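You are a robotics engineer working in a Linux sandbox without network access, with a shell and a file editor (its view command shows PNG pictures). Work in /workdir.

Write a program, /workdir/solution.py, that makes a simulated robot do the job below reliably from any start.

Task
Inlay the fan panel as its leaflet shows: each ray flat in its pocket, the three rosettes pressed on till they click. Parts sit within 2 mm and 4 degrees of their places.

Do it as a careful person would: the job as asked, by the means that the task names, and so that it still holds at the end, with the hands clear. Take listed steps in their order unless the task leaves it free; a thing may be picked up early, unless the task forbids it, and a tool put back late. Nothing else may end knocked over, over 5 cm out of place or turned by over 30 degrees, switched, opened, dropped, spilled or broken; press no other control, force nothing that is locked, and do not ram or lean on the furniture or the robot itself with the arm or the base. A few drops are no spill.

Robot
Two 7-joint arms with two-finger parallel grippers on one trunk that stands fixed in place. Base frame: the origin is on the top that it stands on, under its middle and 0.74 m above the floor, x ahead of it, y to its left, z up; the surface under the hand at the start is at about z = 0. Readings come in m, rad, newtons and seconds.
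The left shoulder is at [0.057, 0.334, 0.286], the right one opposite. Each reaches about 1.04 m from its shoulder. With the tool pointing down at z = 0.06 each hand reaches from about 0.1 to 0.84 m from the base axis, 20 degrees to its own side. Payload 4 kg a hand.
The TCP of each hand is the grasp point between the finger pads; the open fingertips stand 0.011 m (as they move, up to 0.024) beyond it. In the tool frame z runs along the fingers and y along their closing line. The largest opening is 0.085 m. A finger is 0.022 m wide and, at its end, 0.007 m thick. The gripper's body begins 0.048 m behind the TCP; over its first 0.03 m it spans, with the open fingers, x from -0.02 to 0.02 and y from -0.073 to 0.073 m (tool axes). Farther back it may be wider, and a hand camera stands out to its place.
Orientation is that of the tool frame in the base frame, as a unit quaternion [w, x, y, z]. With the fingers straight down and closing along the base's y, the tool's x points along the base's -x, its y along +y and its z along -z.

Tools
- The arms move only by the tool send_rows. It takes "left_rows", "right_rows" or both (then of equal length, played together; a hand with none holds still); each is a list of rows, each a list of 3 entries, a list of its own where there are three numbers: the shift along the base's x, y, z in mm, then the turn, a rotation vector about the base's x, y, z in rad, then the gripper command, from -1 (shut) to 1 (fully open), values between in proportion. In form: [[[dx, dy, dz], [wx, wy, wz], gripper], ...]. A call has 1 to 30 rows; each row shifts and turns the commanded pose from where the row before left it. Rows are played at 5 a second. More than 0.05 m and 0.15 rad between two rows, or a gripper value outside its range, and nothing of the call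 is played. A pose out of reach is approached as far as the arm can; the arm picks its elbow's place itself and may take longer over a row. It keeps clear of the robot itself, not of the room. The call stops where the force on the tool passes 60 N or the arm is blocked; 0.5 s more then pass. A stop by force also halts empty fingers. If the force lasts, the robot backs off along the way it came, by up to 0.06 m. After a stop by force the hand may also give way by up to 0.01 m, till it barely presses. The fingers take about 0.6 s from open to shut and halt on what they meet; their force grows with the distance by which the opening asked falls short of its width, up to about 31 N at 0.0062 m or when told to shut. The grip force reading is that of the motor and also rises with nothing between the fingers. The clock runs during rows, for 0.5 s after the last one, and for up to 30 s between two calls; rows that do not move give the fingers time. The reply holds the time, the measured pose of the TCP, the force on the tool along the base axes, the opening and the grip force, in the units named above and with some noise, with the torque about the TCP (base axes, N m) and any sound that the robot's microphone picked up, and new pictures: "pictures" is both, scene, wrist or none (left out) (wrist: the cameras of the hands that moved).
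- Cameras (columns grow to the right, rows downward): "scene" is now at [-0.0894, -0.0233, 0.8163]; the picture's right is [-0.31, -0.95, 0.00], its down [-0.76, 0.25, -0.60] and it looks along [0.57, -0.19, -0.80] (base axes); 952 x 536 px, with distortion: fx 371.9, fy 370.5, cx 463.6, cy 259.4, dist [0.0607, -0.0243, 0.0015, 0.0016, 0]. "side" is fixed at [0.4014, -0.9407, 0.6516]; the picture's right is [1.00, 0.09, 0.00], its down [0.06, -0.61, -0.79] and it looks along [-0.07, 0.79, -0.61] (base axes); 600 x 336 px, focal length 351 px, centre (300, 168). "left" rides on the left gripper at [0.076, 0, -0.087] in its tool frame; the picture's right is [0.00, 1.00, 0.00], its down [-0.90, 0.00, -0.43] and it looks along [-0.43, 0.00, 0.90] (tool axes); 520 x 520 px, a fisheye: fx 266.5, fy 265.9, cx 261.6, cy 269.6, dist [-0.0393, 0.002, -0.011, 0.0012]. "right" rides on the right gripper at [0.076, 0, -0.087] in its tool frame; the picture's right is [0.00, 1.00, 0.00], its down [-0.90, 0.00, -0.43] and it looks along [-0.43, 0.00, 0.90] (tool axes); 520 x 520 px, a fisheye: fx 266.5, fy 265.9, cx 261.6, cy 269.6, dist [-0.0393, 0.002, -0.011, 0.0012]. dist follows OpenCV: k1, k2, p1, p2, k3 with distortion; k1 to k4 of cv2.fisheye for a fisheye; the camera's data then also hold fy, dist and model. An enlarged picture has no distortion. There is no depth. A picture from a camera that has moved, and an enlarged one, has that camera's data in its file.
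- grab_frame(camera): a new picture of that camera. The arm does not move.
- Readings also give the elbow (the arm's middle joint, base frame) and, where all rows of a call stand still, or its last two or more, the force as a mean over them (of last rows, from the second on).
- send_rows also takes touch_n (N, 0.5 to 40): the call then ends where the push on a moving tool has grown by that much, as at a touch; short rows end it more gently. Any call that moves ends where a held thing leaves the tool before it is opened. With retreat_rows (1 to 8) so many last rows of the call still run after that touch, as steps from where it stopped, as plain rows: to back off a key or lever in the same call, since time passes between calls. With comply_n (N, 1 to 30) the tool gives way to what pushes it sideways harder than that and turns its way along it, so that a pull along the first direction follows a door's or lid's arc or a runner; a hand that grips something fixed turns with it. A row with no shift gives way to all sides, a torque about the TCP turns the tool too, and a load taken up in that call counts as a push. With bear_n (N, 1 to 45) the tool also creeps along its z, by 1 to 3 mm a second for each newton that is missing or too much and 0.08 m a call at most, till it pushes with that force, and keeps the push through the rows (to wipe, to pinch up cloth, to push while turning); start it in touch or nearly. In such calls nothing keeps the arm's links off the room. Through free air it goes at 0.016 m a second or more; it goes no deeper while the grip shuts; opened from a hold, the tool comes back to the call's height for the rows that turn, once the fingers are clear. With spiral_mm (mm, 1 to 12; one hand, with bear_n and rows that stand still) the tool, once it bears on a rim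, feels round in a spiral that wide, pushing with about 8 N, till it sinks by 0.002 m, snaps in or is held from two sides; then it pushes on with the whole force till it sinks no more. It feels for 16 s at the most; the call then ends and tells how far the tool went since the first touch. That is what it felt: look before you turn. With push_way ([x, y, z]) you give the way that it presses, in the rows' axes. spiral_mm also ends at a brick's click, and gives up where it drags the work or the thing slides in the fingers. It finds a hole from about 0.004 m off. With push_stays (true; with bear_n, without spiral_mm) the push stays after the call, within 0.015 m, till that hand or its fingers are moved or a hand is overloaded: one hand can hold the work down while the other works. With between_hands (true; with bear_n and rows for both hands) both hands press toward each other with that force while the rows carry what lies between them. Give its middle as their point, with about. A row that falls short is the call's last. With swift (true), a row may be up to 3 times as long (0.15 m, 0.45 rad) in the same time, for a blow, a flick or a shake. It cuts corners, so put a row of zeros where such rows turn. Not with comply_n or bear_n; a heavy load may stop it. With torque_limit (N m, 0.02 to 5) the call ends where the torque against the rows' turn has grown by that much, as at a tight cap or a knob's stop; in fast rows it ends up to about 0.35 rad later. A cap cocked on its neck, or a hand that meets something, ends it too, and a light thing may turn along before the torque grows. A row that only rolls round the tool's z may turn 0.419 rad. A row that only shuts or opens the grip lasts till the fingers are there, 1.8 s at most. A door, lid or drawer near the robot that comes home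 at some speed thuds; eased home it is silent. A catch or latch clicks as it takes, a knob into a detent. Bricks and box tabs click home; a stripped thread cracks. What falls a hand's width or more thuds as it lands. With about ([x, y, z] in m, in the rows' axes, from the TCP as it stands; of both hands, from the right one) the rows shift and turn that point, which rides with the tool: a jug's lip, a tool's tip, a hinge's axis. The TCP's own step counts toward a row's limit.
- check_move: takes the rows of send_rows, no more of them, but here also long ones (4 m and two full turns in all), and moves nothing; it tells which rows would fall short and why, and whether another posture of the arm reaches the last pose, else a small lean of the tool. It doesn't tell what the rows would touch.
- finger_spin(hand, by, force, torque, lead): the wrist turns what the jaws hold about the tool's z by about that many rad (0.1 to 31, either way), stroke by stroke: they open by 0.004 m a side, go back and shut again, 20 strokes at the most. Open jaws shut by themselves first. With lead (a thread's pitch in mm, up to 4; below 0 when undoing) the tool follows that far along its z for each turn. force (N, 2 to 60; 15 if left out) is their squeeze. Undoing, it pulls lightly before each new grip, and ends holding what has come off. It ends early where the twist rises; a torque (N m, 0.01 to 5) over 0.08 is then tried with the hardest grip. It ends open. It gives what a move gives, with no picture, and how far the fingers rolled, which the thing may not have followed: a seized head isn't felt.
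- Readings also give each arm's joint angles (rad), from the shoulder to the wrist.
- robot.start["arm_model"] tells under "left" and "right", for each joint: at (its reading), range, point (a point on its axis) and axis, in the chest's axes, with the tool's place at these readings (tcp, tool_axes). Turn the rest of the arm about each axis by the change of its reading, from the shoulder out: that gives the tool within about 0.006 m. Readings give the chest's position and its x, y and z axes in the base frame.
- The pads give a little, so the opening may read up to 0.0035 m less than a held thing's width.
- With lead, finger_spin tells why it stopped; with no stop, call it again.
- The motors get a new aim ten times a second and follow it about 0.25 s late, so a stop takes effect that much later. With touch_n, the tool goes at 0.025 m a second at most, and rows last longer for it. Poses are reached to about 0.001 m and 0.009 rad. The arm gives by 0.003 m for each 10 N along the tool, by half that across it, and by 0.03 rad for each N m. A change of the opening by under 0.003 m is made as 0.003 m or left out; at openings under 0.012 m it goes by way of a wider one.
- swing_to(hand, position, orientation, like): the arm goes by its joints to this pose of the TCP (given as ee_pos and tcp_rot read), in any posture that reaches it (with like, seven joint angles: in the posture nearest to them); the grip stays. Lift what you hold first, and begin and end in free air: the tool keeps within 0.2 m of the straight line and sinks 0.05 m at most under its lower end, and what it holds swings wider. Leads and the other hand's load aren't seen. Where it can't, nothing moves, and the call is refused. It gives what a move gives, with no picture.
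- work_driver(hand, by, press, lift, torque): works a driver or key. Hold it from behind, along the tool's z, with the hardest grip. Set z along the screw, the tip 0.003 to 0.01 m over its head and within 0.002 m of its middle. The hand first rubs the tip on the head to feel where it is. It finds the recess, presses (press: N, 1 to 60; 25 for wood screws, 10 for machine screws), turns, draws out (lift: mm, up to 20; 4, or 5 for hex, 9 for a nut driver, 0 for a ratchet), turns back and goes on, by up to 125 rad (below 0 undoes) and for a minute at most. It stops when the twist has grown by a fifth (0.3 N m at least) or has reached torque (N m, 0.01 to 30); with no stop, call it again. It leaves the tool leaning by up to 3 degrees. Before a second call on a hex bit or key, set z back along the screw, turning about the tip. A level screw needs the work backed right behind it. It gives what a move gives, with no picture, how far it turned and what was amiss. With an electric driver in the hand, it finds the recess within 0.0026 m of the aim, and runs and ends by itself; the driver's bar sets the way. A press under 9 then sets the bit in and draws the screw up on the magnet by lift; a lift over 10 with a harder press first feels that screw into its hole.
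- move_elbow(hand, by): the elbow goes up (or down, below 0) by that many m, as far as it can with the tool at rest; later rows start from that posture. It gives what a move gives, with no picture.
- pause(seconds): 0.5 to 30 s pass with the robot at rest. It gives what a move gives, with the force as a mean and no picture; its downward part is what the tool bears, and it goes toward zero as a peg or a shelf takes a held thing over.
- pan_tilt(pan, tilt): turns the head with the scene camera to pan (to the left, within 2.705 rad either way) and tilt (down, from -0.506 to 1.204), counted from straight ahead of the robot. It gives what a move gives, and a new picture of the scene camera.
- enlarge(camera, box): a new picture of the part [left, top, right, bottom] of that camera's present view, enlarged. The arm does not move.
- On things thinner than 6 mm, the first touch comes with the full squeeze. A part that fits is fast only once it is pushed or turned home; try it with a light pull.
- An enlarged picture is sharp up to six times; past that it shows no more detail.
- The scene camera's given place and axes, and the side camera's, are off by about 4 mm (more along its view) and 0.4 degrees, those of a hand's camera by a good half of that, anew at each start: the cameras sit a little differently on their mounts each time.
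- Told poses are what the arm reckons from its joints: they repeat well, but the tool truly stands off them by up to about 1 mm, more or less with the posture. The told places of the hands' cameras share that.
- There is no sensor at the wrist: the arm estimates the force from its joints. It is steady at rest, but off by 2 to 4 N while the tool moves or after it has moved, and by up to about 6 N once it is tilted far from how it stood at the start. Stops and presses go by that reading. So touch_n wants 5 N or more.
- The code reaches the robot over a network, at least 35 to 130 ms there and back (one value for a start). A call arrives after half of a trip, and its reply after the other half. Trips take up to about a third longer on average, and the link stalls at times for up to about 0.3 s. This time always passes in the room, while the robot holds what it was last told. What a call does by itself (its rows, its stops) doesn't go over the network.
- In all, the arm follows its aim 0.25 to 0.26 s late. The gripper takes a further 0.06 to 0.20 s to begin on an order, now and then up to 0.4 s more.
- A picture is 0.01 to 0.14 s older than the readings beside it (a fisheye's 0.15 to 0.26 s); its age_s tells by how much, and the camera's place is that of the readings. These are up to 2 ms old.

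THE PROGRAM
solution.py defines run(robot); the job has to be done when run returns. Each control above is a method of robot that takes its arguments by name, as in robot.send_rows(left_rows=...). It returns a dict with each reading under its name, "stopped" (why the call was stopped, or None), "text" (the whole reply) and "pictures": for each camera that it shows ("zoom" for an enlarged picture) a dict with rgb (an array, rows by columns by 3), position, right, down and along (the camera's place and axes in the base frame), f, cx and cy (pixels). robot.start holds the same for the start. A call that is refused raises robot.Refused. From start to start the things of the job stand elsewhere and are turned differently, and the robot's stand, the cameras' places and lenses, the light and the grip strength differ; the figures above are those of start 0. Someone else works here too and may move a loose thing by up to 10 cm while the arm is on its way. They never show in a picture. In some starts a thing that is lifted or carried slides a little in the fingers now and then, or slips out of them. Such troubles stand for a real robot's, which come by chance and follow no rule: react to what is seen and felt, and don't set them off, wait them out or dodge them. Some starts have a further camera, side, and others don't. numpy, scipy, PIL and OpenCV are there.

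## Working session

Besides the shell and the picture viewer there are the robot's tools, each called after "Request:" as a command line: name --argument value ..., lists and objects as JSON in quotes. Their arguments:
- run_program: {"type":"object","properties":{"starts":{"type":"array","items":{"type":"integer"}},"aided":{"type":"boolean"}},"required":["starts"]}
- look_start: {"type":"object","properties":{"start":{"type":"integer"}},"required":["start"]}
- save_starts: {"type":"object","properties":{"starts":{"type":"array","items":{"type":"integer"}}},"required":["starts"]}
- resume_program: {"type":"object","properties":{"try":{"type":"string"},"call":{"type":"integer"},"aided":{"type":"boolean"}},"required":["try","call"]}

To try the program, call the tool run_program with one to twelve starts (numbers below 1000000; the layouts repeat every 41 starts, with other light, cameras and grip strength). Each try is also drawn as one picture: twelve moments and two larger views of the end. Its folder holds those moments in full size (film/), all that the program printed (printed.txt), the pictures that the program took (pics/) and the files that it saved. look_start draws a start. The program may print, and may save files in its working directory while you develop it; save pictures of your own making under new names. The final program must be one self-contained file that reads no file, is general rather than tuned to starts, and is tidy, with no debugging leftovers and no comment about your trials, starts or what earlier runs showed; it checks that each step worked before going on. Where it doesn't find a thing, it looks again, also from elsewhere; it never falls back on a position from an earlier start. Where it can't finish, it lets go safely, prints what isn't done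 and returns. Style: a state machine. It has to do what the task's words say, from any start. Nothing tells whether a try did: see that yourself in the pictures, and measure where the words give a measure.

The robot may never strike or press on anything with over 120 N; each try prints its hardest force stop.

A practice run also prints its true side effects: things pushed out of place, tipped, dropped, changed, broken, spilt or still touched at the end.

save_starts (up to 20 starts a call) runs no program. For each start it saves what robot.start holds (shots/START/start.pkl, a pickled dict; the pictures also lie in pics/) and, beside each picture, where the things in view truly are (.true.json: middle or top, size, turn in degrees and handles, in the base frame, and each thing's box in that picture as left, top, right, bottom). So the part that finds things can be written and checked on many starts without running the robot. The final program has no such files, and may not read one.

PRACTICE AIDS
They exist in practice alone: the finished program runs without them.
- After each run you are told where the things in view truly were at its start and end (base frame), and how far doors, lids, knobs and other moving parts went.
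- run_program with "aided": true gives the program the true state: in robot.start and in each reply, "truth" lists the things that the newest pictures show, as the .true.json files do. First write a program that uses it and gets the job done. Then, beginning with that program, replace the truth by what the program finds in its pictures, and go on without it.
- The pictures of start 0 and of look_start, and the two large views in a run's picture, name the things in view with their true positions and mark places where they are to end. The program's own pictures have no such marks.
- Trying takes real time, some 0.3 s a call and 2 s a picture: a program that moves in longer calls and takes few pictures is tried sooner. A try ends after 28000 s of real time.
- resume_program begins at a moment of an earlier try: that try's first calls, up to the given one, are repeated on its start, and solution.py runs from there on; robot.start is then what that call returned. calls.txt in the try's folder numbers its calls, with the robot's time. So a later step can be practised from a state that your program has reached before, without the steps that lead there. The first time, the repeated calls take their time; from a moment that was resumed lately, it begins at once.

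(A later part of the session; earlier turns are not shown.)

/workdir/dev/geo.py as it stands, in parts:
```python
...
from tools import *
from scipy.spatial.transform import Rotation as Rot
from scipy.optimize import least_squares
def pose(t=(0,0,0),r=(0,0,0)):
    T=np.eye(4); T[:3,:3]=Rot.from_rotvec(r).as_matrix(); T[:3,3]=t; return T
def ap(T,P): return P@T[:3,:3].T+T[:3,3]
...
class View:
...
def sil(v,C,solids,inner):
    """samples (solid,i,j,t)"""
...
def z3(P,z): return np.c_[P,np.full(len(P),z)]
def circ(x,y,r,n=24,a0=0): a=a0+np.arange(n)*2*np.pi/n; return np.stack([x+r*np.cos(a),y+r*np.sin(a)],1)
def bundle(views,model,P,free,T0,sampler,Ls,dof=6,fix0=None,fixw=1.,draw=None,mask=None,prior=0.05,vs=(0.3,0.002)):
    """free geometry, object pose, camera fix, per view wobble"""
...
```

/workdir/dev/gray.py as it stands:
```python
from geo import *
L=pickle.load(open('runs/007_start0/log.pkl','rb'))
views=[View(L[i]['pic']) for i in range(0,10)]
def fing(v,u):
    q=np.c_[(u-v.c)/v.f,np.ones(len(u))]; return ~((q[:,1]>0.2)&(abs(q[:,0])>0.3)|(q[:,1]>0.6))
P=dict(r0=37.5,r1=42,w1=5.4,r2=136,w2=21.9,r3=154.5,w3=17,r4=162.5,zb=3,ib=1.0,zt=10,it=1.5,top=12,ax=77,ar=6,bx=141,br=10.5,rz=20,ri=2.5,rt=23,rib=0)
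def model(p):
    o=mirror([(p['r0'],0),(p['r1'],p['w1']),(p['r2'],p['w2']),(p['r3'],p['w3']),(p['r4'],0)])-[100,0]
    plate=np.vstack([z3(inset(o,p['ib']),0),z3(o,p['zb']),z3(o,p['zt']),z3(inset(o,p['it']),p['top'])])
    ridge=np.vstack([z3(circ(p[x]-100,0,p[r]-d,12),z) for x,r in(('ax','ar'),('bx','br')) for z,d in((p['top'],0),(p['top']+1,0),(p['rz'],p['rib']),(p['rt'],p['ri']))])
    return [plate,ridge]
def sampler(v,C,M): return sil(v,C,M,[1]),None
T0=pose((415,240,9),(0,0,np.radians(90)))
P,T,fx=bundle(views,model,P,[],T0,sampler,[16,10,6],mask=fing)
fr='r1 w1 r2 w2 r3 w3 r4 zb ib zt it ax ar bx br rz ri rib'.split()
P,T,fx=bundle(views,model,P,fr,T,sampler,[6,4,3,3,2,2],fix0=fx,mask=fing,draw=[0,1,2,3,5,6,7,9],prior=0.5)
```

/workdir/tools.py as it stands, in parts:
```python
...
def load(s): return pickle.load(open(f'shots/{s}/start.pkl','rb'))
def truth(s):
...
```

View /workdir/tmp/a.png

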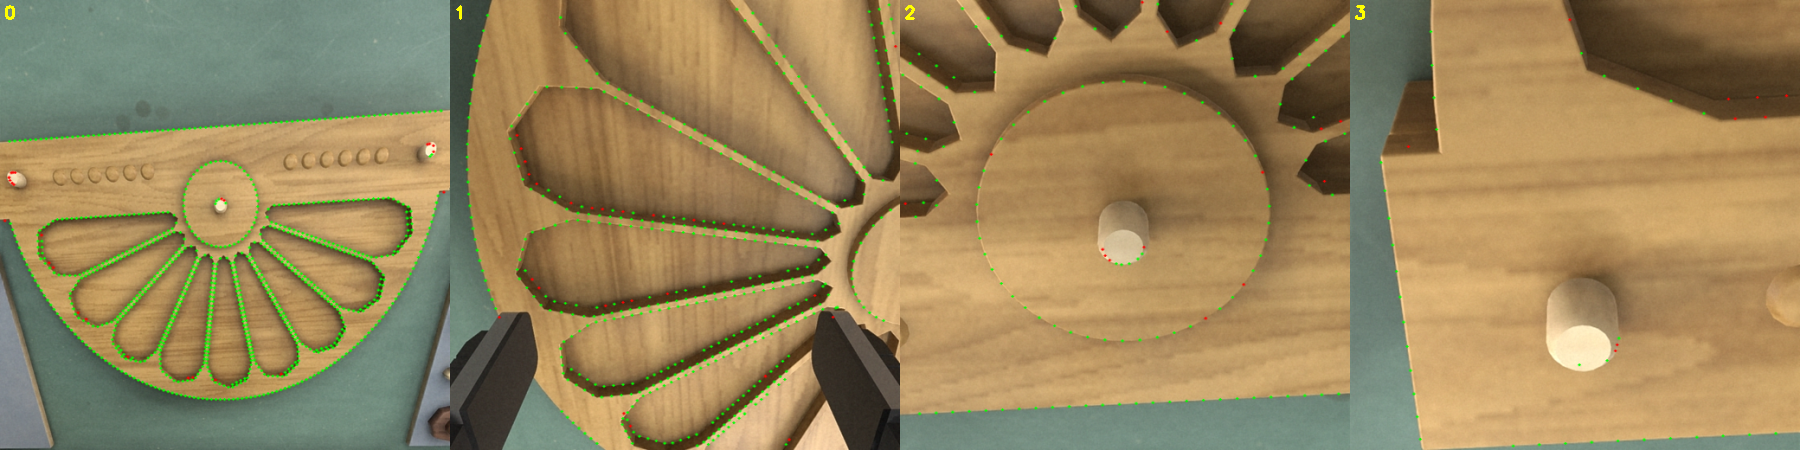

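```bash
cd /workdir; python3 dev/gpanel.py | tail -2; python3 dev/gray.py
```

```text
n 7977 med 0.097 {'r0': (36.44, 0.06), 'r1': (41.38, 0.08), 'w1': (5.84, 0.03), 'r2': (136.11, 0.22), 'w2': (22.51, 0.04), 'r3': (154.61, 0.17), 'w3': (17.49, 0.1), 'r4': (162.8, 0.17), 'R': (175.86, 0.15), 'back': (51.9, 0.07), 'hub': (29.89, 0.04), 'hubz': (31.54, 0.08), 'D': (6.68, 0.08), 'a0': (10.03, 0.05), 'da': (19.99, 0.01), 'half': (183.86, 0.16), 'pegx': (157.59, 0.14), 'pegy': (-26.91, 0.11), 'pegr': (4.58, 0.12), 'pegz': (36.24, 0.23), 'cpegz': (40.82, 0.24), 'pegr2': (4.97, 0.1), 'pegc': (2.17, 1.14)}
pose [260.98 -56.13   0.  ] [-1.000e-02 -2.000e-02 -8.719e+01] fix [-0.04 -1.64  3.03 -0.32  0.09  0.18] wobble [0.06 0.07 0.12 0.06 0.05 0.04]
n 2035 med 0.235 {}
pose [414.69 238.87   9.  ] [-0.   -0.   89.77] fix [ 1.04 -0.15 -1.59 -0.01 -0.01 -0.28] wobble [0.07 0.09 0.2  0.06 0.06 0.02]
n 2032 med 0.097 {'r1': (42.07, 0.31), 'w1': (5.37, 0.06), 'r2': (136.4, 0.42), 'w2': (21.98, 0.09), 'r3': (154.66, 0.44), 'w3': (17.1, 0.12), 'r4': (162.62, 0.46), 'zb': (2.06, 0.65), 'ib': (1.22, 0.38), 'zt': (10.2, 0.64), 'it': (1.41, 0.57), 'ax': (78.45, 0.28), 'ar': (5.53, 0.1), 'bx': (138.23, 0.39), 'br': (10.55, 0.09), 'rz': (21.37, 0.65), 'ri': (1.08, 0.55), 'rib': (0.13, 0.09)}
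pose [414.73 238.78   9.  ] [-0.    0.   89.84] fix [ 1.16 -0.01 -2.13  0.02 -0.05 -0.45] wobble [0.06 0.05 0.06 0.04 0.05 0.04]
```

View /workdir/tmp/a.png

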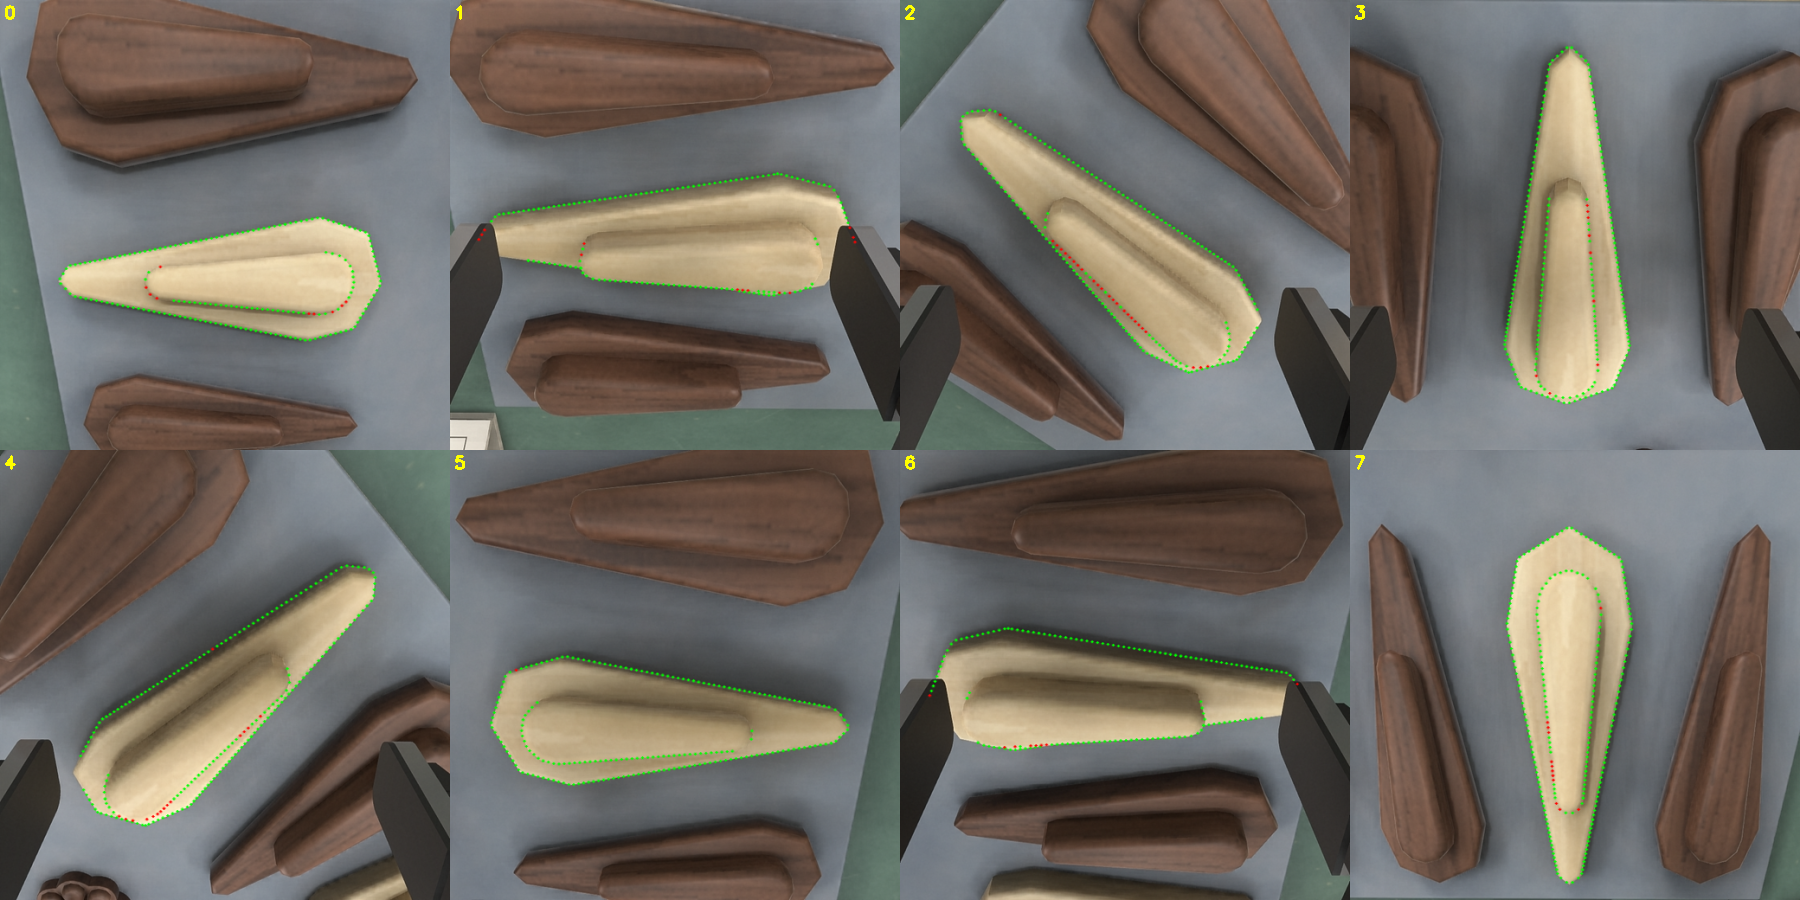

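```bash
cd /workdir; cat > dev/gros.py <<'E'
from geo import *
def fing(v,u):
    q=np.c_[(u-v.c)/v.f,np.ones(len(u))]; return ~((q[:,1]>0.2)&(abs(q[:,0])>0.3)|(q[:,1]>0.6))
def mk(N):
  def model(p):
    M=[np.vstack([z3(circ(0,0,p['br']+d,32),z) for z,d in ((p['t']+2,0),(p['t']+3,0),(p['bz'],0),(p['bz2'],-p['bi']),(23,-p['bi2']))])]
    for k in range(N):
        c=circ(p['c'],0,p['r'],32)
        M.append(ap(pose(r=(0,0,k*2*np.pi/N)),np.vstack([z3(c,0),z3(c,p['t'])])))
    for k in range(N):
        M.append(ap(pose(r=(0,0,k*2*np.pi/N)),np.vstack([z3(circ(p['pc'],0,p['pr'],12),p['t']),z3(circ(p['pc'],0,p['pr']*.6,12),p['t']+p['ph'])])))
    return M
  def sampler(v,C,M):
    S=sil(v,C,M,[0]); return S[S[:,0]<=N],None
  return model,sampler
if sys.argv[1]=='s':
  L=pickle.load(open('runs/007_start0/log.pkl','rb')); views=[View(L[i]['pic']) for i in range(10,17)]
  P=dict(br=9.5,t=4,bz=19,bz2=21.5,bi=2.5,bi2=6,c=13.5,r=7,pc=13.5,pr=5,ph=3); model,sampler=mk(8)
  T=pose((380.8,355.8,9),(0,0,np.radians(141))); fx=np.array([ 1.16,-0.01,-2.13,0.02,-0.05,-0.45]); dr=[0,1,2,4]
else:
  L=pickle.load(open('runs/005_start0/log.pkl','rb')); views=[View(L[i]['pic']) for i in range(13,18)]
  P=dict(br=14.5,t=4,bz=17,bz2=21,bi=3.5,bi2=9,c=34.5,r=11,pc=33,pr=8,ph=4); model,sampler=mk(12)
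  T=pose((201,-471.5,9),(0,0,np.radians(111))); fx=np.array([-0.04,-1.64,3.03,-0.32,0.09,0.18]); dr=[0,1,2,4]
P,T,fx=bundle(views,model,P,['c','r','br'],T,sampler,[16,10,6],mask=fing,fix0=fx,fixw=30,prior=.5)
P,T,fx=bundle(views,model,P,'br t bz bz2 bi bi2 c r'.split(),T,sampler,[8,6,4,3,3,2],fix0=fx,fixw=30,mask=fing,draw=dr,prior=0.5)
E
python3 dev/gros.py s; cp tmp/a.png tmp/b.png; python3 dev/gros.py l; python3 -c "
import cv2,numpy as np
cv2.imwrite('tmp/a.png',np.vstack([cv2.imread('tmp/b.png'),cv2.imread('tmp/a.png')]))"
sed -i "s|for z,d in((p\['top'\],0)|XX|; s|(p\['rz'\],p\['rib'\]),(p\['rt'\],p\['ri'\]))\])|(p['rz'+x],0),(p['rz2'+x],p['ri2'+x]),(p['rt'],p['ri'+x]))])|; s|rib=0)|rzax=19,rzbx=19,rz2ax=21.5,rz2bx=21.5,ri2ax=1,ri2bx=1,riax=3,ribx=3)|; s|ax=77,ar=6,bx=141|ax=78.4,ar=5.6,bx=138.3|; s|rz ri rib'|rzax rzbx rz2ax rz2bx ri2ax ri2bx riax ribx'|; s|,draw=\[0,1,2,3,5,6,7,9\]||" dev/gray.py; python3 dev/gray.py | tail -2
```

```text
n 1381 med 0.519 {'c': (12.98, 0.06), 'r': (8.22, 0.05), 'br': (9.29, 0.02)}
pose [380.82 356.18   9.  ] [  0.    0.  140.9] fix [ 1.18 -0.18 -2.18  0.03 -0.05 -0.45] wobble [0.07 0.1  0.36 0.14 0.03 0.02]
n 1457 med 0.279 {'br': (9.58, 0.02), 't': (4.56, 0.1), 'bz': (17.79, 0.09), 'bz2': (20.98, 1.4), 'bi': (2.9, 1.32), 'bi2': (6.0, 2.0), 'c': (12.95, 0.06), 'r': (8.14, 0.06)}
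pose [380.73 356.22   9.01] [0.000e+00 1.000e-02 1.409e+02] fix [ 1.19 -0.33 -2.15  0.03 -0.05 -0.45] wobble [0.08 0.14 0.22 0.09 0.03 0.01]
n 1079 med 0.821 {'c': (34.75, 0.05), 'r': (12.0, 0.03), 'br': (15.04, 0.04)}
pose [ 200.97 -471.32    9.  ] [ -0.    -0.   111.21] fix [-0.07 -1.69  3.04 -0.32  0.09  0.18] wobble [0.02 0.08 0.04 0.06 0.02 0.01]
n 1010 med 0.617 {'br': (15.0, 0.07), 't': (4.37, 0.3), 'bz': (17.38, 0.29), 'bz2': (21.0, 2.0), 'bi': (3.5, 2.0), 'bi2': (9.0, 2.0), 'c': (34.98, 0.08), 'r': (11.69, 0.07)}
pose [ 201.04 -471.32    9.  ] [ -0.    -0.   111.22] fix [-0.08 -1.7   3.05 -0.32  0.09  0.18] wobble [0.02 0.07 0.03 0.05 0.01 0.01]  File "/workdir/dev/gray.py", line 10
    ridge=np.vstack([z3(circ(p[x]-100,0,p[r]-d,12),z) for x,r in(('ax','ar'),('bx','br')) XX,(p['top']+1,0),(p['rz'+x],0),(p['rz2'+x],p['ri2'+x]),(p['rt'],p['ri'+x]))])
                                                                                                                                                                     ^
SyntaxError: closing parenthesis ')' does not match opening parenthesis '['
```

View /workdir/tmp/a.png

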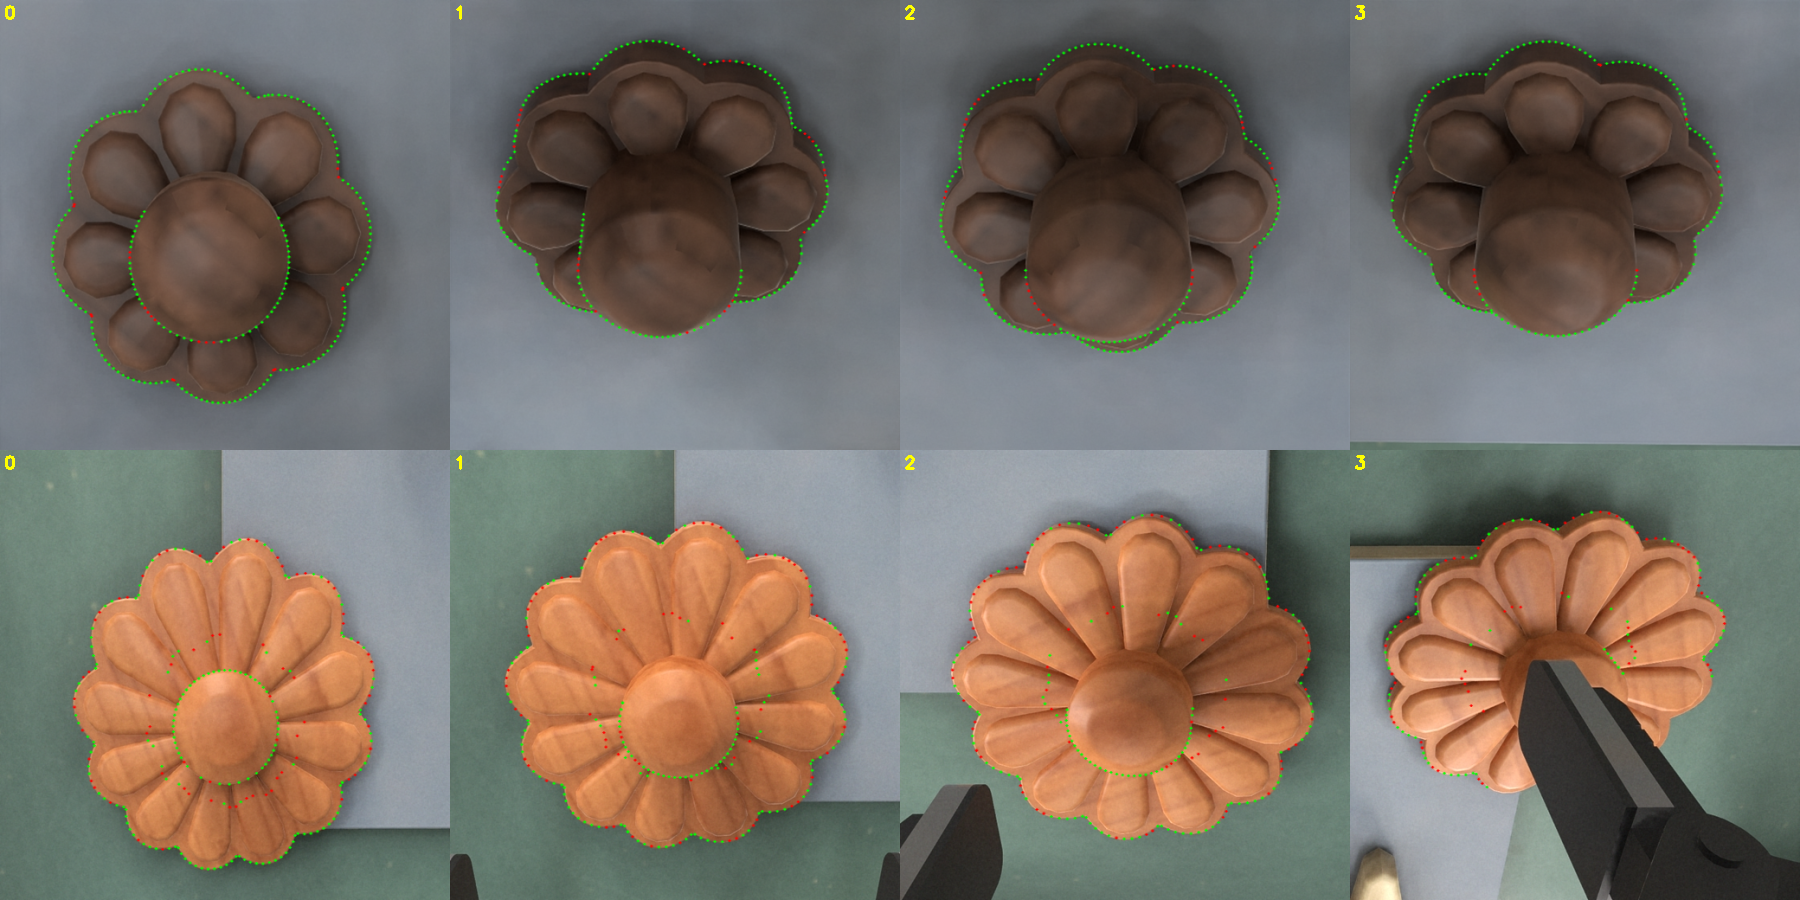

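```bash
cd /workdir; python3 - <<'E'
s=open('dev/gros.py').read()
s=s.replace("c=circ(p['c'],0,p['r'],32)","a=np.linspace(-1,1,9)*np.pi/N; rr=np.array([p['q%d'%abs(i)] for i in range(-4,5)]); c=np.vstack([np.stack([rr*np.cos(a),rr*np.sin(a)],1),[[-3,-8],[-3,8]]])")
s=s.replace("((p['t']+2,0),(p['t']+3,0),","((p['t']+2,p['bb']),(p['t']+3,p['bb']),")
s=s.replace("c=13.5,r=7","bb=0,q0=21,q1=20.8,q2=20.2,q3=19.3,q4=18.3").replace("c=34.5,r=11","bb=0,q0=46.5,q1=46.2,q2=45.3,q3=43.8,q4=41.5").replace("br=14.5","br=15")
s=s.replace("['c','r','br']","'q0 q1 q2 q3 q4 br'.split()").replace("bi2 c r'","bi2 bb q0 q1 q2 q3 q4'").replace("range(13,18)","range(13,17)").replace("[0,1,2,4]","[0,1,2,3]")
open('dev/gros.py','w').write(s)
s=open('dev/gray.py').read().replace(" XX,"," for z,d in ((p['top'],0),"); open('dev/gray.py','w').write(s)
E
python3 dev/gros.py s | tail -2;  python3 dev/gros.py l | tail -2; python3 dev/gray.py | tail -2
```

```text
n 1493 med 0.135 {'br': (9.57, 0.02), 't': (4.54, 0.09), 'bz': (17.77, 0.09), 'bz2': (20.97, 1.4), 'bi': (2.9, 1.32), 'bi2': (6.0, 2.0), 'bb': (0.05, 0.06), 'q0': (21.16, 0.04), 'q1': (20.96, 0.04), 'q2': (20.42, 0.04), 'q3': (19.6, 0.04), 'q4': (18.62, 0.04)}
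pose [380.73 356.21   9.01] [-0.0000e+00  1.0000e-02  1.4088e+02] fix [ 1.19 -0.33 -2.14  0.03 -0.05 -0.45] wobble [0.08 0.14 0.25 0.09 0.03 0.02]
n 881 med 0.088 {'br': (15.03, 0.07), 't': (4.04, 0.33), 'bz': (17.16, 0.31), 'bz2': (21.0, 2.0), 'bi': (3.5, 2.0), 'bi2': (9.0, 2.0), 'bb': (0.1, 0.18), 'q0': (47.13, 0.13), 'q1': (46.7, 0.12), 'q2': (45.48, 0.13), 'q3': (43.63, 0.13), 'q4': (41.52, 0.15)}
pose [ 201.01 -471.4     9.  ] [  0.    -0.   111.22] fix [-0.06 -1.67  3.04 -0.32  0.09  0.18] wobble [0.02 0.07 0.05 0.04 0.02 0.02]
n 2003 med 0.095 {'r1': (42.05, 0.31), 'w1': (5.36, 0.06), 'r2': (136.33, 0.42), 'w2': (21.97, 0.09), 'r3': (154.58, 0.44), 'w3': (17.09, 0.12), 'r4': (162.53, 0.46), 'zb': (1.73, 0.74), 'ib': (1.0, 2.0), 'zt': (9.87, 0.72), 'it': (1.7, 0.65), 'ax': (78.49, 0.3), 'ar': (5.47, 0.11), 'bx': (138.2, 0.39), 'br': (10.47, 0.09), 'rzax': (19.91, 1.32), 'rzbx': (20.54, 0.88), 'rz2ax': (21.9, 0.81), 'rz2bx': (21.98, 0.8), 'ri2ax': (0.36, 0.26), 'ri2bx': (0.45, 0.27), 'riax': (3.0, 2.0), 'ribx': (3.0, 2.0)}
pose [414.73 238.82   9.  ] [-0.    0.   89.85] fix [ 1.2  -0.29 -1.75 -0.06 -0.08 -0.48] wobble [0.06 0.06 0.08 0.04 0.04 0.03]
```

```bash
cd /workdir; cat > dev/col.py <<'E'
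from geo import *
def proj(c,P):
    q=(np.atleast_2d(P)-c['position'])@np.array([c['right'],c['down'],c['along']]).T
    K=np.array([[c['f'],0,c['cx']],[0,c['fy'],c['cy']],[0,0,1]])
    return cv2.fisheye.distortPoints((q[:,:2]/q[:,2:])[None].copy(),K,c['dist'])[0],q
D={}
for s in list(range(45))+[82,83,123]:
  st=load(s); T=truth(s); pan=[x for x in T if x['name']=='fan panel'][0]
  for cam in('left','right'):
    c=st['pictures'][cam]
    def col(P):
        u,q=proj(c,P); ok=(np.hypot(*(u-262).T)<235)&(u[:,1]<305)
        if ok.mean()<.7: return None
        u=u[ok].astype(int); l=np.log(np.median(c['rgb'][u[:,1],u[:,0]],0)+4.); return np.array([l[1],l[0]-l[1],l[1]-l[2]])
    def loc(x,pts): return ap(pose(x['centre'],(0,0,np.radians(x['yaw']))),np.array(pts)/1000)
    oak=col(loc(pan,[(a,b,6) for a in range(-120,121,20) for b in range(-100,40,20)]))
    if oak is None: continue
    D.setdefault('oak',[]).append(oak)
    for x in T:
        if x['name'].endswith('ray'): v=col(loc(x,[(a,b,5) for a in range(-10,50,5) for b in(-4,0,4)]))
        elif 'rosette' in x['name'] and 'board' not in x['name']: v=col(loc(x,[(a,b,3) for a in range(-9,10,3) for b in(-8,0,8)]))
        elif x['name']=='ray board': v=col(loc(x,[(a,b,3) for a in range(-110,-30,10) for b in range(-140,140,20)]))
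        elif x['name']=='fan panel': v=col(np.array([[a,b,0] for a in np.arange(.15,.5,.02) for b in x['centre'][1]+np.array([-.2,.2])]))
        else: continue
        if v is not None: D.setdefault(x['name'],[]).append(v-oak)
for k,v in D.items(): v=np.array(v); print(k.ljust(14),len(v),'med',np.median(v,0).round(2),'p2',np.percentile(v,2,0).round(2),'p98',np.percentile(v,98,0).round(2))
# lean needed
import collections; H=collections.Counter()
for s in range(41):
  for x in truth(s):
    if not(x['name'].endswith('ray') or x['name'].endswith('rosette')): continue
    best={}
    for sg in(1,-1):
      for a in sorted(np.arange(-45,46,1),key=abs):
        ys=[x['yaw']] if x['name'].endswith('ray') else range(0,180,15)
        ok=False
        for y in ys:
          d=np.array([np.cos(np.radians(y)),np.sin(np.radians(y)),0]); w=np.array(x['centre'])*1000+d*(20 if len(ys)==1 else 0)+333*(d*np.sin(np.radians(a))+[0,0,np.cos(np.radians(a))])
          ok|=250<np.linalg.norm(w-[60,330*sg,286])<722
        if ok: best[sg]=abs(a); break
    near=1 if x['centre'][1]>[p for p in truth(s) if p['name']=='fan panel'][0]['centre'][1] else -1
    H[(x['name'].split()[1],int(np.ceil(best.get(near,99)/5)*5),int(np.ceil(best.get(-near,99)/5)*5) if best.get(near,99)>0 else -1)]+=1
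print(sorted(H.items()))
E
python3 dev/col.py
```

```text
oak            60 med [4.92 0.19 0.39] p2 [4.73 0.1  0.27] p98 [5.17 0.26 0.5 ]
fan panel      52 med [-0.18 -0.41 -0.28] p2 [-0.27 -0.45 -0.39] p98 [-0.01 -0.36 -0.24]
walnut ray     155 med [-0.48  0.06 -0.21] p2 [-0.83  0.01 -0.33] p98 [-0.23  0.12 -0.16]
lime ray       164 med [ 0.35 -0.11 -0.17] p2 [ 0.06 -0.17 -0.27] p98 [ 0.55 -0.08 -0.12]
cherry ray     71 med [-0.34  0.29  0.09] p2 [-0.44  0.17 -0.13] p98 [0.   0.32 0.14]
large rosette  11 med [-0.36  0.29  0.08] p2 [-0.49  0.26  0.04] p98 [-0.23  0.31  0.12]
small rosette  45 med [-0.66  0.04 -0.28] p2 [-1.09 -0.03 -0.35] p98 [-0.46  0.11 -0.2 ]
ray board      20 med [ 0.01 -0.28 -0.5 ] p2 [-0.08 -0.31 -0.53] p98 [ 0.13 -0.26 -0.43]
[(('ray', 0, -1), 273), (('ray', 5, 0), 10), (('ray', 5, 5), 1), (('ray', 5, 20), 1), (('ray', 10, 0), 21), (('ray', 10, 25), 1), (('ray', 15, 0), 3), (('ray', 15, 15), 1), (('ray', 15, 100), 1), (('ray', 20, 0), 17), (('ray', 20, 10), 1), (('ray', 25, 0), 15), (('ray', 25, 10), 1), (('ray', 30, 0), 19), (('ray', 35, 0), 1), (('ray', 40, 0), 3), (('rosette', 0, -1), 74), (('rosette', 5, 0), 2), (('rosette', 5, 5), 2), (('rosette', 5, 15), 2), (('rosette', 5, 20), 1), (('rosette', 5, 25), 4), (('rosette', 5, 30), 1), (('rosette', 10, 0), 17), (('rosette', 10, 10), 4), (('rosette', 10, 15), 1), (('rosette', 10, 20), 2), (('rosette', 15, 0), 3), (('rosette', 15, 5), 1), (('rosette', 15, 10), 4), (('rosette', 15, 15), 3), (('rosette', 20, 0), 1), (('rosette', 20, 10), 1)]
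```

```bash
cd /workdir; cat > main.py <<'E'
"""Inlay the fan panel: nine rays into their pockets, then three rosettes onto their pegs.

Everything is found with the hand cameras, by fitting the known shapes to the edges in a picture.
A held part and the panel are measured from the same camera place, so that the errors of arm and
camera cancel where it counts. Lengths are in mm, angles in rad, poses are 4 x 4 matrices.
"""
from dataclasses import dataclass

import cv2
import numpy as np
from numpy.linalg import inv, norm
from scipy.spatial.transform import Rotation


# ------------------------------------------------------------------ geometry

def frame(shift=(0, 0, 0), turn=(0, 0, 0)):
    pose = np.eye(4)
    pose[:3, :3] = Rotation.from_rotvec(turn).as_matrix()
    pose[:3, 3] = shift
    return pose


def level(x=0, y=0, z=0, yaw=0):
    return frame((x, y, z), (0, 0, yaw))


def raised(pose, by):
    return level(z=by) @ pose


def put(pose, points):
    return np.asarray(points, float) @ pose[:3, :3].T + pose[:3, 3]


def turn_of(pose):
    return Rotation.from_matrix(pose[:3, :3]).as_rotvec()


def yaw_of(pose):
    return np.arctan2(pose[1, 0], pose[0, 0])


def tilt_of(pose):
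    return np.arccos(np.clip(pose[2, 2], -1, 1))


def wrap(angle, period=2 * np.pi):
    return (angle + period / 2) % period - period / 2


def gap(a, b):
    """Distance and angle between two poses."""
    between = inv(a) @ b
    return norm(between[:3, 3]), norm(turn_of(between))


def circle(x, y, radius, count=32):
    angles = np.arange(count) * 2 * np.pi / count
    return np.c_[x + radius * np.cos(angles), y + radius * np.sin(angles)]


def mirrored(half):
    """Anticlockwise outline from its lower half, given from the left end to the right end."""
    half = np.array(half, float)
    return np.vstack([half, half[-2:0:-1] * (1, -1)])


def inset(outline, by):
    side = np.roll(outline, -1, 0) - outline
    after = side[:, ::-1] * (-1, 1) / norm(side, axis=1, keepdims=True)
    before = np.roll(after, 1, 0)
    return outline + by * (after + before) / (1 + (after * before).sum(1, keepdims=True))


def layers(*rings):
    """Corners of a convex solid from its (outline, height) rings."""
    return np.vstack([np.c_[outline, np.full(len(outline), z)] for outline, z in rings])


def block(xs, ys, zs):
    return np.array([(x, y, z) for x in np.linspace(*xs, 3) for y in np.linspace(*ys, 3) for z in zs])


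def along_sides(corners, counts):
    """Points and directions along a closed line, so many on each of its sides."""
    sides = np.roll(corners, -1, 0) - corners
    index = np.repeat(np.arange(len(corners)), counts)
    share = (np.arange(len(index)) - (np.cumsum(counts) - counts)[index] + 0.5) / counts[index]
    return corners[index] + share[:, None] * sides[index], sides[index]


# ------------------------------------------------------------------ the kit

DOWN = np.diag([-1.0, 1.0, -1.0, 1.0])      # the tool pointing down, at no yaw
FINGER_REACH = 23.5                         # nearly shut fingertips, beyond the TCP
PART_HEIGHT = 23.0
BOARD_TOP, POCKET_FLOOR, PANEL_TOP, HUB_TOP, PEG_HEIGHT = 9.0, 20.0, 27.0, 32.0, 10.0


@dataclass(eq=False)
class Shape:
    """A part in its own frame, whose origin is the middle of its underside."""
    name: str
    outline: np.ndarray
    body: list              # convex solids
    handle: np.ndarray      # the ridge or boss that the fingers take
    width: float            # of the handle where it is taken
    shoulder: float         # the height down to which the fingertips may go
    petals: int             # 1 for a ray

    def edges(self, view, pose):
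        """Points on the silhouettes of body and handle, with directions, polarity and weight."""
        solids = self.body + [self.handle]
        covered = view.cover([put(pose, solid) for solid in solids])
        found = []
        for solid in solids:
            pixels = view.pixels(put(pose, solid))
            hull = cv2.convexHull(pixels.astype(np.float32), returnPoints=False)[:, 0]
            lengths = norm(np.roll(pixels[hull], -1, 0) - pixels[hull], axis=1)
            points, directions = along_sides(solid[hull], np.ceil(lengths / 5).astype(int).clip(0, 150))
            at, outward = view.across(pose, points, directions)
            outer = view.pick(covered, at + 2.5 * outward) == 0
            keep = points[:, 2] > self.shoulder + 3 if solid is self.handle else outer
            found.append(np.c_[points, directions, 0 * outer, np.where(outer, 1.0, 0.4)][keep])
        return np.vstack(found)

    def solids(self, pose):
        return [put(pose, solid) for solid in self.body + [self.handle]]

    def grips(self):
        """(lean in degrees, pose of the tool in the part's frame) for each way to take the handle."""
        headings = (0, np.pi) if self.petals == 1 else np.arange(12) * np.pi / 6
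        for heading in headings:
            for lean in (0, 5, -5, 10, -10, 15, -15, 20, -20, 26, -26):
                tool = level(yaw=heading) @ frame(turn=(0, np.radians(lean), 0)) @ DOWN
                along = 0 if self.petals > 1 else np.clip(18 + 50 * tool[0, 2], 18, 36)
                tip = (along, 0, self.shoulder + 8 * abs(np.sin(np.radians(lean))))
                yield lean, frame(tip) @ tool @ level(z=-FINGER_REACH)


def ray_shape():
    outline = mirrored([(-62.5, 0), (-57.95, -5.36), (36.35, -21.97), (54.6, -17.1), (62.5, 0)])
    plate = layers((inset(outline, 1.2), 0), (outline, 2), (outline, 10), (inset(outline, 1.6), 12))
    ridge = layers(*[(circle(x, 0, radius - less, 12), z) for x, radius in ((-21.5, 5.5), (38.2, 10.5))
                     for z, less in ((12, 0), (20.3, 0), (22, 0.4), (PART_HEIGHT, 3))])
    return Shape("ray", outline, [plate], ridge, width=20, shoulder=13.2, petals=1)


def rosette_shape(name, petals, radii, boss):
    angles = np.linspace(-1, 1, 9) * np.pi / petals
    radii = np.r_[radii[:0:-1], radii]
    rims = [np.c_[radii * np.cos(angles + turn), radii * np.sin(angles + turn)]
            for turn in np.arange(petals) * 2 * np.pi / petals]
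    wedges = [np.vstack([rim, np.roll(rim[[0, -1]], 1, 0) * -0.2]) for rim in rims]
    knob = layers(*[(circle(0, 0, boss * share), z)
                    for z, share in ((4.5, 1), (17.6, 1), (21, 0.72), (PART_HEIGHT, 0.35))])
    return Shape(name, np.vstack(rims), [layers((wedge, 0), (wedge, 4.5)) for wedge in wedges], knob,
                 width=2 * boss, shoulder=9.8, petals=petals)


RAY = ray_shape()
LARGE = rosette_shape("large rosette", 12, [47.1, 46.7, 45.5, 43.6, 41.5], 15.0)
SMALL = rosette_shape("small rosette", 8, [21.15, 20.95, 20.4, 19.6, 18.6], 9.6)

# The panel's frame has its origin on the table under the hub; the fan opens toward +y.
POCKET_ANGLES = np.radians(np.arange(10, 180, 20))
POCKET = mirrored([(36.44, 0), (41.38, -5.84), (136.11, -22.51), (154.61, -17.49), (162.8, 0)])
PANEL_OUTLINE = np.vstack([circle(0, 0, 176, 120)[:61], [(-184, 0), (-184, -52), (184, -52), (184, 0)]])
PANEL_MIDDLE = (0, 60, PANEL_TOP)


def panel_edges():
    lines = [(put(level(yaw=angle), layers((POCKET, PANEL_TOP))), -1) for angle in POCKET_ANGLES]
    lines += [(layers((PANEL_OUTLINE, PANEL_TOP)), 0), (layers((circle(0, 0, 30, 48), HUB_TOP)), 0)]
    found = []
    for corners, polarity in lines:
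        lengths = norm(np.roll(corners, -1, 0) - corners, axis=1)
        points, directions = along_sides(corners, np.ceil(lengths / 3).astype(int))
        found.append(np.c_[points, directions, np.tile((polarity, 1), (len(points), 1))])
    return np.vstack(found)


PANEL_EDGES = panel_edges()


@dataclass(eq=False)
class Place:
    """Where a part belongs, in the panel's frame."""
    name: str
    step: int               # in the leaflet
    shape: Shape
    wood: str
    pose: np.ndarray
    filled: bool = False
    attempts: int = 0

    def poses(self, panel):
        """The poses of the part at home, one for each petal that may point along the panel."""
        petals = self.shape.petals
        return [panel @ self.pose @ level(yaw=2 * np.pi * k / petals) for k in range(petals)]

    def miss(self, panel, pose):
        """How far a part at this pose is from home: sideways, upward, and its angle."""
        home = min(self.poses(panel), key=lambda home: gap(home, pose)[1])
        off = inv(home) @ pose
        return norm(off[:2, 3]), off[2, 3], norm(turn_of(off))


def leaflet_places():
    woods = "walnut lime cherry lime walnut lime cherry lime walnut".split()
    steps = {"walnut": 2, "cherry": 3, "lime": 4}
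    places = [Place(f"{wood} ray in pocket {k + 1}", steps[wood], RAY, wood,
                    level(yaw=angle) @ level(99.7, 0, POCKET_FLOOR))
              for k, (wood, angle) in enumerate(zip(woods, POCKET_ANGLES))]
    places.append(Place("large rosette", 5, LARGE, "cherry", level(0, 0, HUB_TOP)))
    places += [Place(f"{side} small rosette", 6, SMALL, "walnut", level(x, -27, PANEL_TOP))
               for side, x in (("right", 158), ("left", -158))]
    return places


@dataclass(eq=False)
class Part:
    shape: Shape
    wood: str
    pose: np.ndarray
    support: float = 0.0    # the share of its outline that the picture bore out


# ------------------------------------------------------------------ seeing

# Tones (log green, log red/green, log green/blue), counted from that of the oak panel.
TONES = {"walnut": (-0.55, 0.06, -0.22), "cherry": (-0.3, 0.28, 0.08), "lime": (0.33, -0.11, -0.17),
         "oak": (-0.1, 0.0, 0.0), "shaded oak": (-0.7, 0.05, 0.08), "table": (-0.2, -0.41, -0.28),
         "board": (-0.05, -0.28, -0.5), "paper": (0.5, -0.17, -0.36), "grey": (-1.0, -0.19, -0.39),
         "yellow": (0.1, 0.0, 0.7)}
TONE_SPREAD = (0.35, 0.06, 0.1)
OPPONENT = np.array([[0.3, 0.5, 0.2], [1.2, -1.2, 0], [0.5, 0.5, -1.0]], np.float32)
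CELL = 2.0                                  # mm for each cell of a view from above


def tones(rgb):
    logs = np.log(np.asarray(rgb, np.float32) + 4)
    return np.stack([logs[..., 1], logs[..., 0] - logs[..., 1], logs[..., 1] - logs[..., 2]], -1)


def likeness(rgb, oak):
    """For each material, how likely it is that the colours show it."""
    seen = tones(rgb) - oak
    misfit = np.array([(((seen - tone) / TONE_SPREAD) ** 2).sum(-1) for tone in TONES.values()])
    weights = np.exp((misfit.min(0) - misfit) / 2)
    return dict(zip(TONES, (weights / weights.sum(0)).astype(np.float32)))


def camera_pose(picture):
    axes = np.array([picture["right"], picture["down"], picture["along"]], float).T
    return frame(1000 * np.array(picture["position"]), Rotation.from_matrix(axes).as_rotvec())


def project(lens, points):
    """Pixels of points that are given in the camera's frame."""
    flat = points[..., :2] / np.maximum(points[..., 2:], 1.0)
    if lens.get("model") == "fisheye":
        radius = np.maximum(norm(flat, axis=-1, keepdims=True), 1e-9)
        angle = np.arctan(radius).clip(0, 1.25)
        flat = flat / radius * angle * np.polyval([*lens["dist"][::-1], 1], angle ** 2)
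    return flat * (lens["f"], lens.get("fy", lens["f"])) + (lens["cx"], lens["cy"])


def gripper_solids(tool, opening):
    """Blocks that hold the fingers and their links at this opening."""
    half = opening / 2
    tip = 24 - 52.5 * (1 - np.sqrt(1 - ((half - 4.8) / 57.15) ** 2))
    blocks = [block((-12, 12), (half - 1, half + 8), (tip - 40, tip + 1)),
              block((-9, 9), (half, half + 15), (tip - 40, tip - 3)),
              block((-15, 15), (half - 1, half + 22), (tip - 52, tip - 32)),
              block((-21, 21), (min(half, 14), half / 2 + 52), (-75, tip - 47))]
    blocks += [corners * (1, -1, 1) for corners in blocks] + [block((-30, 38), (-45, 45), (-90, -55))]
    return [put(tool, corners) for corners in blocks]


class View:
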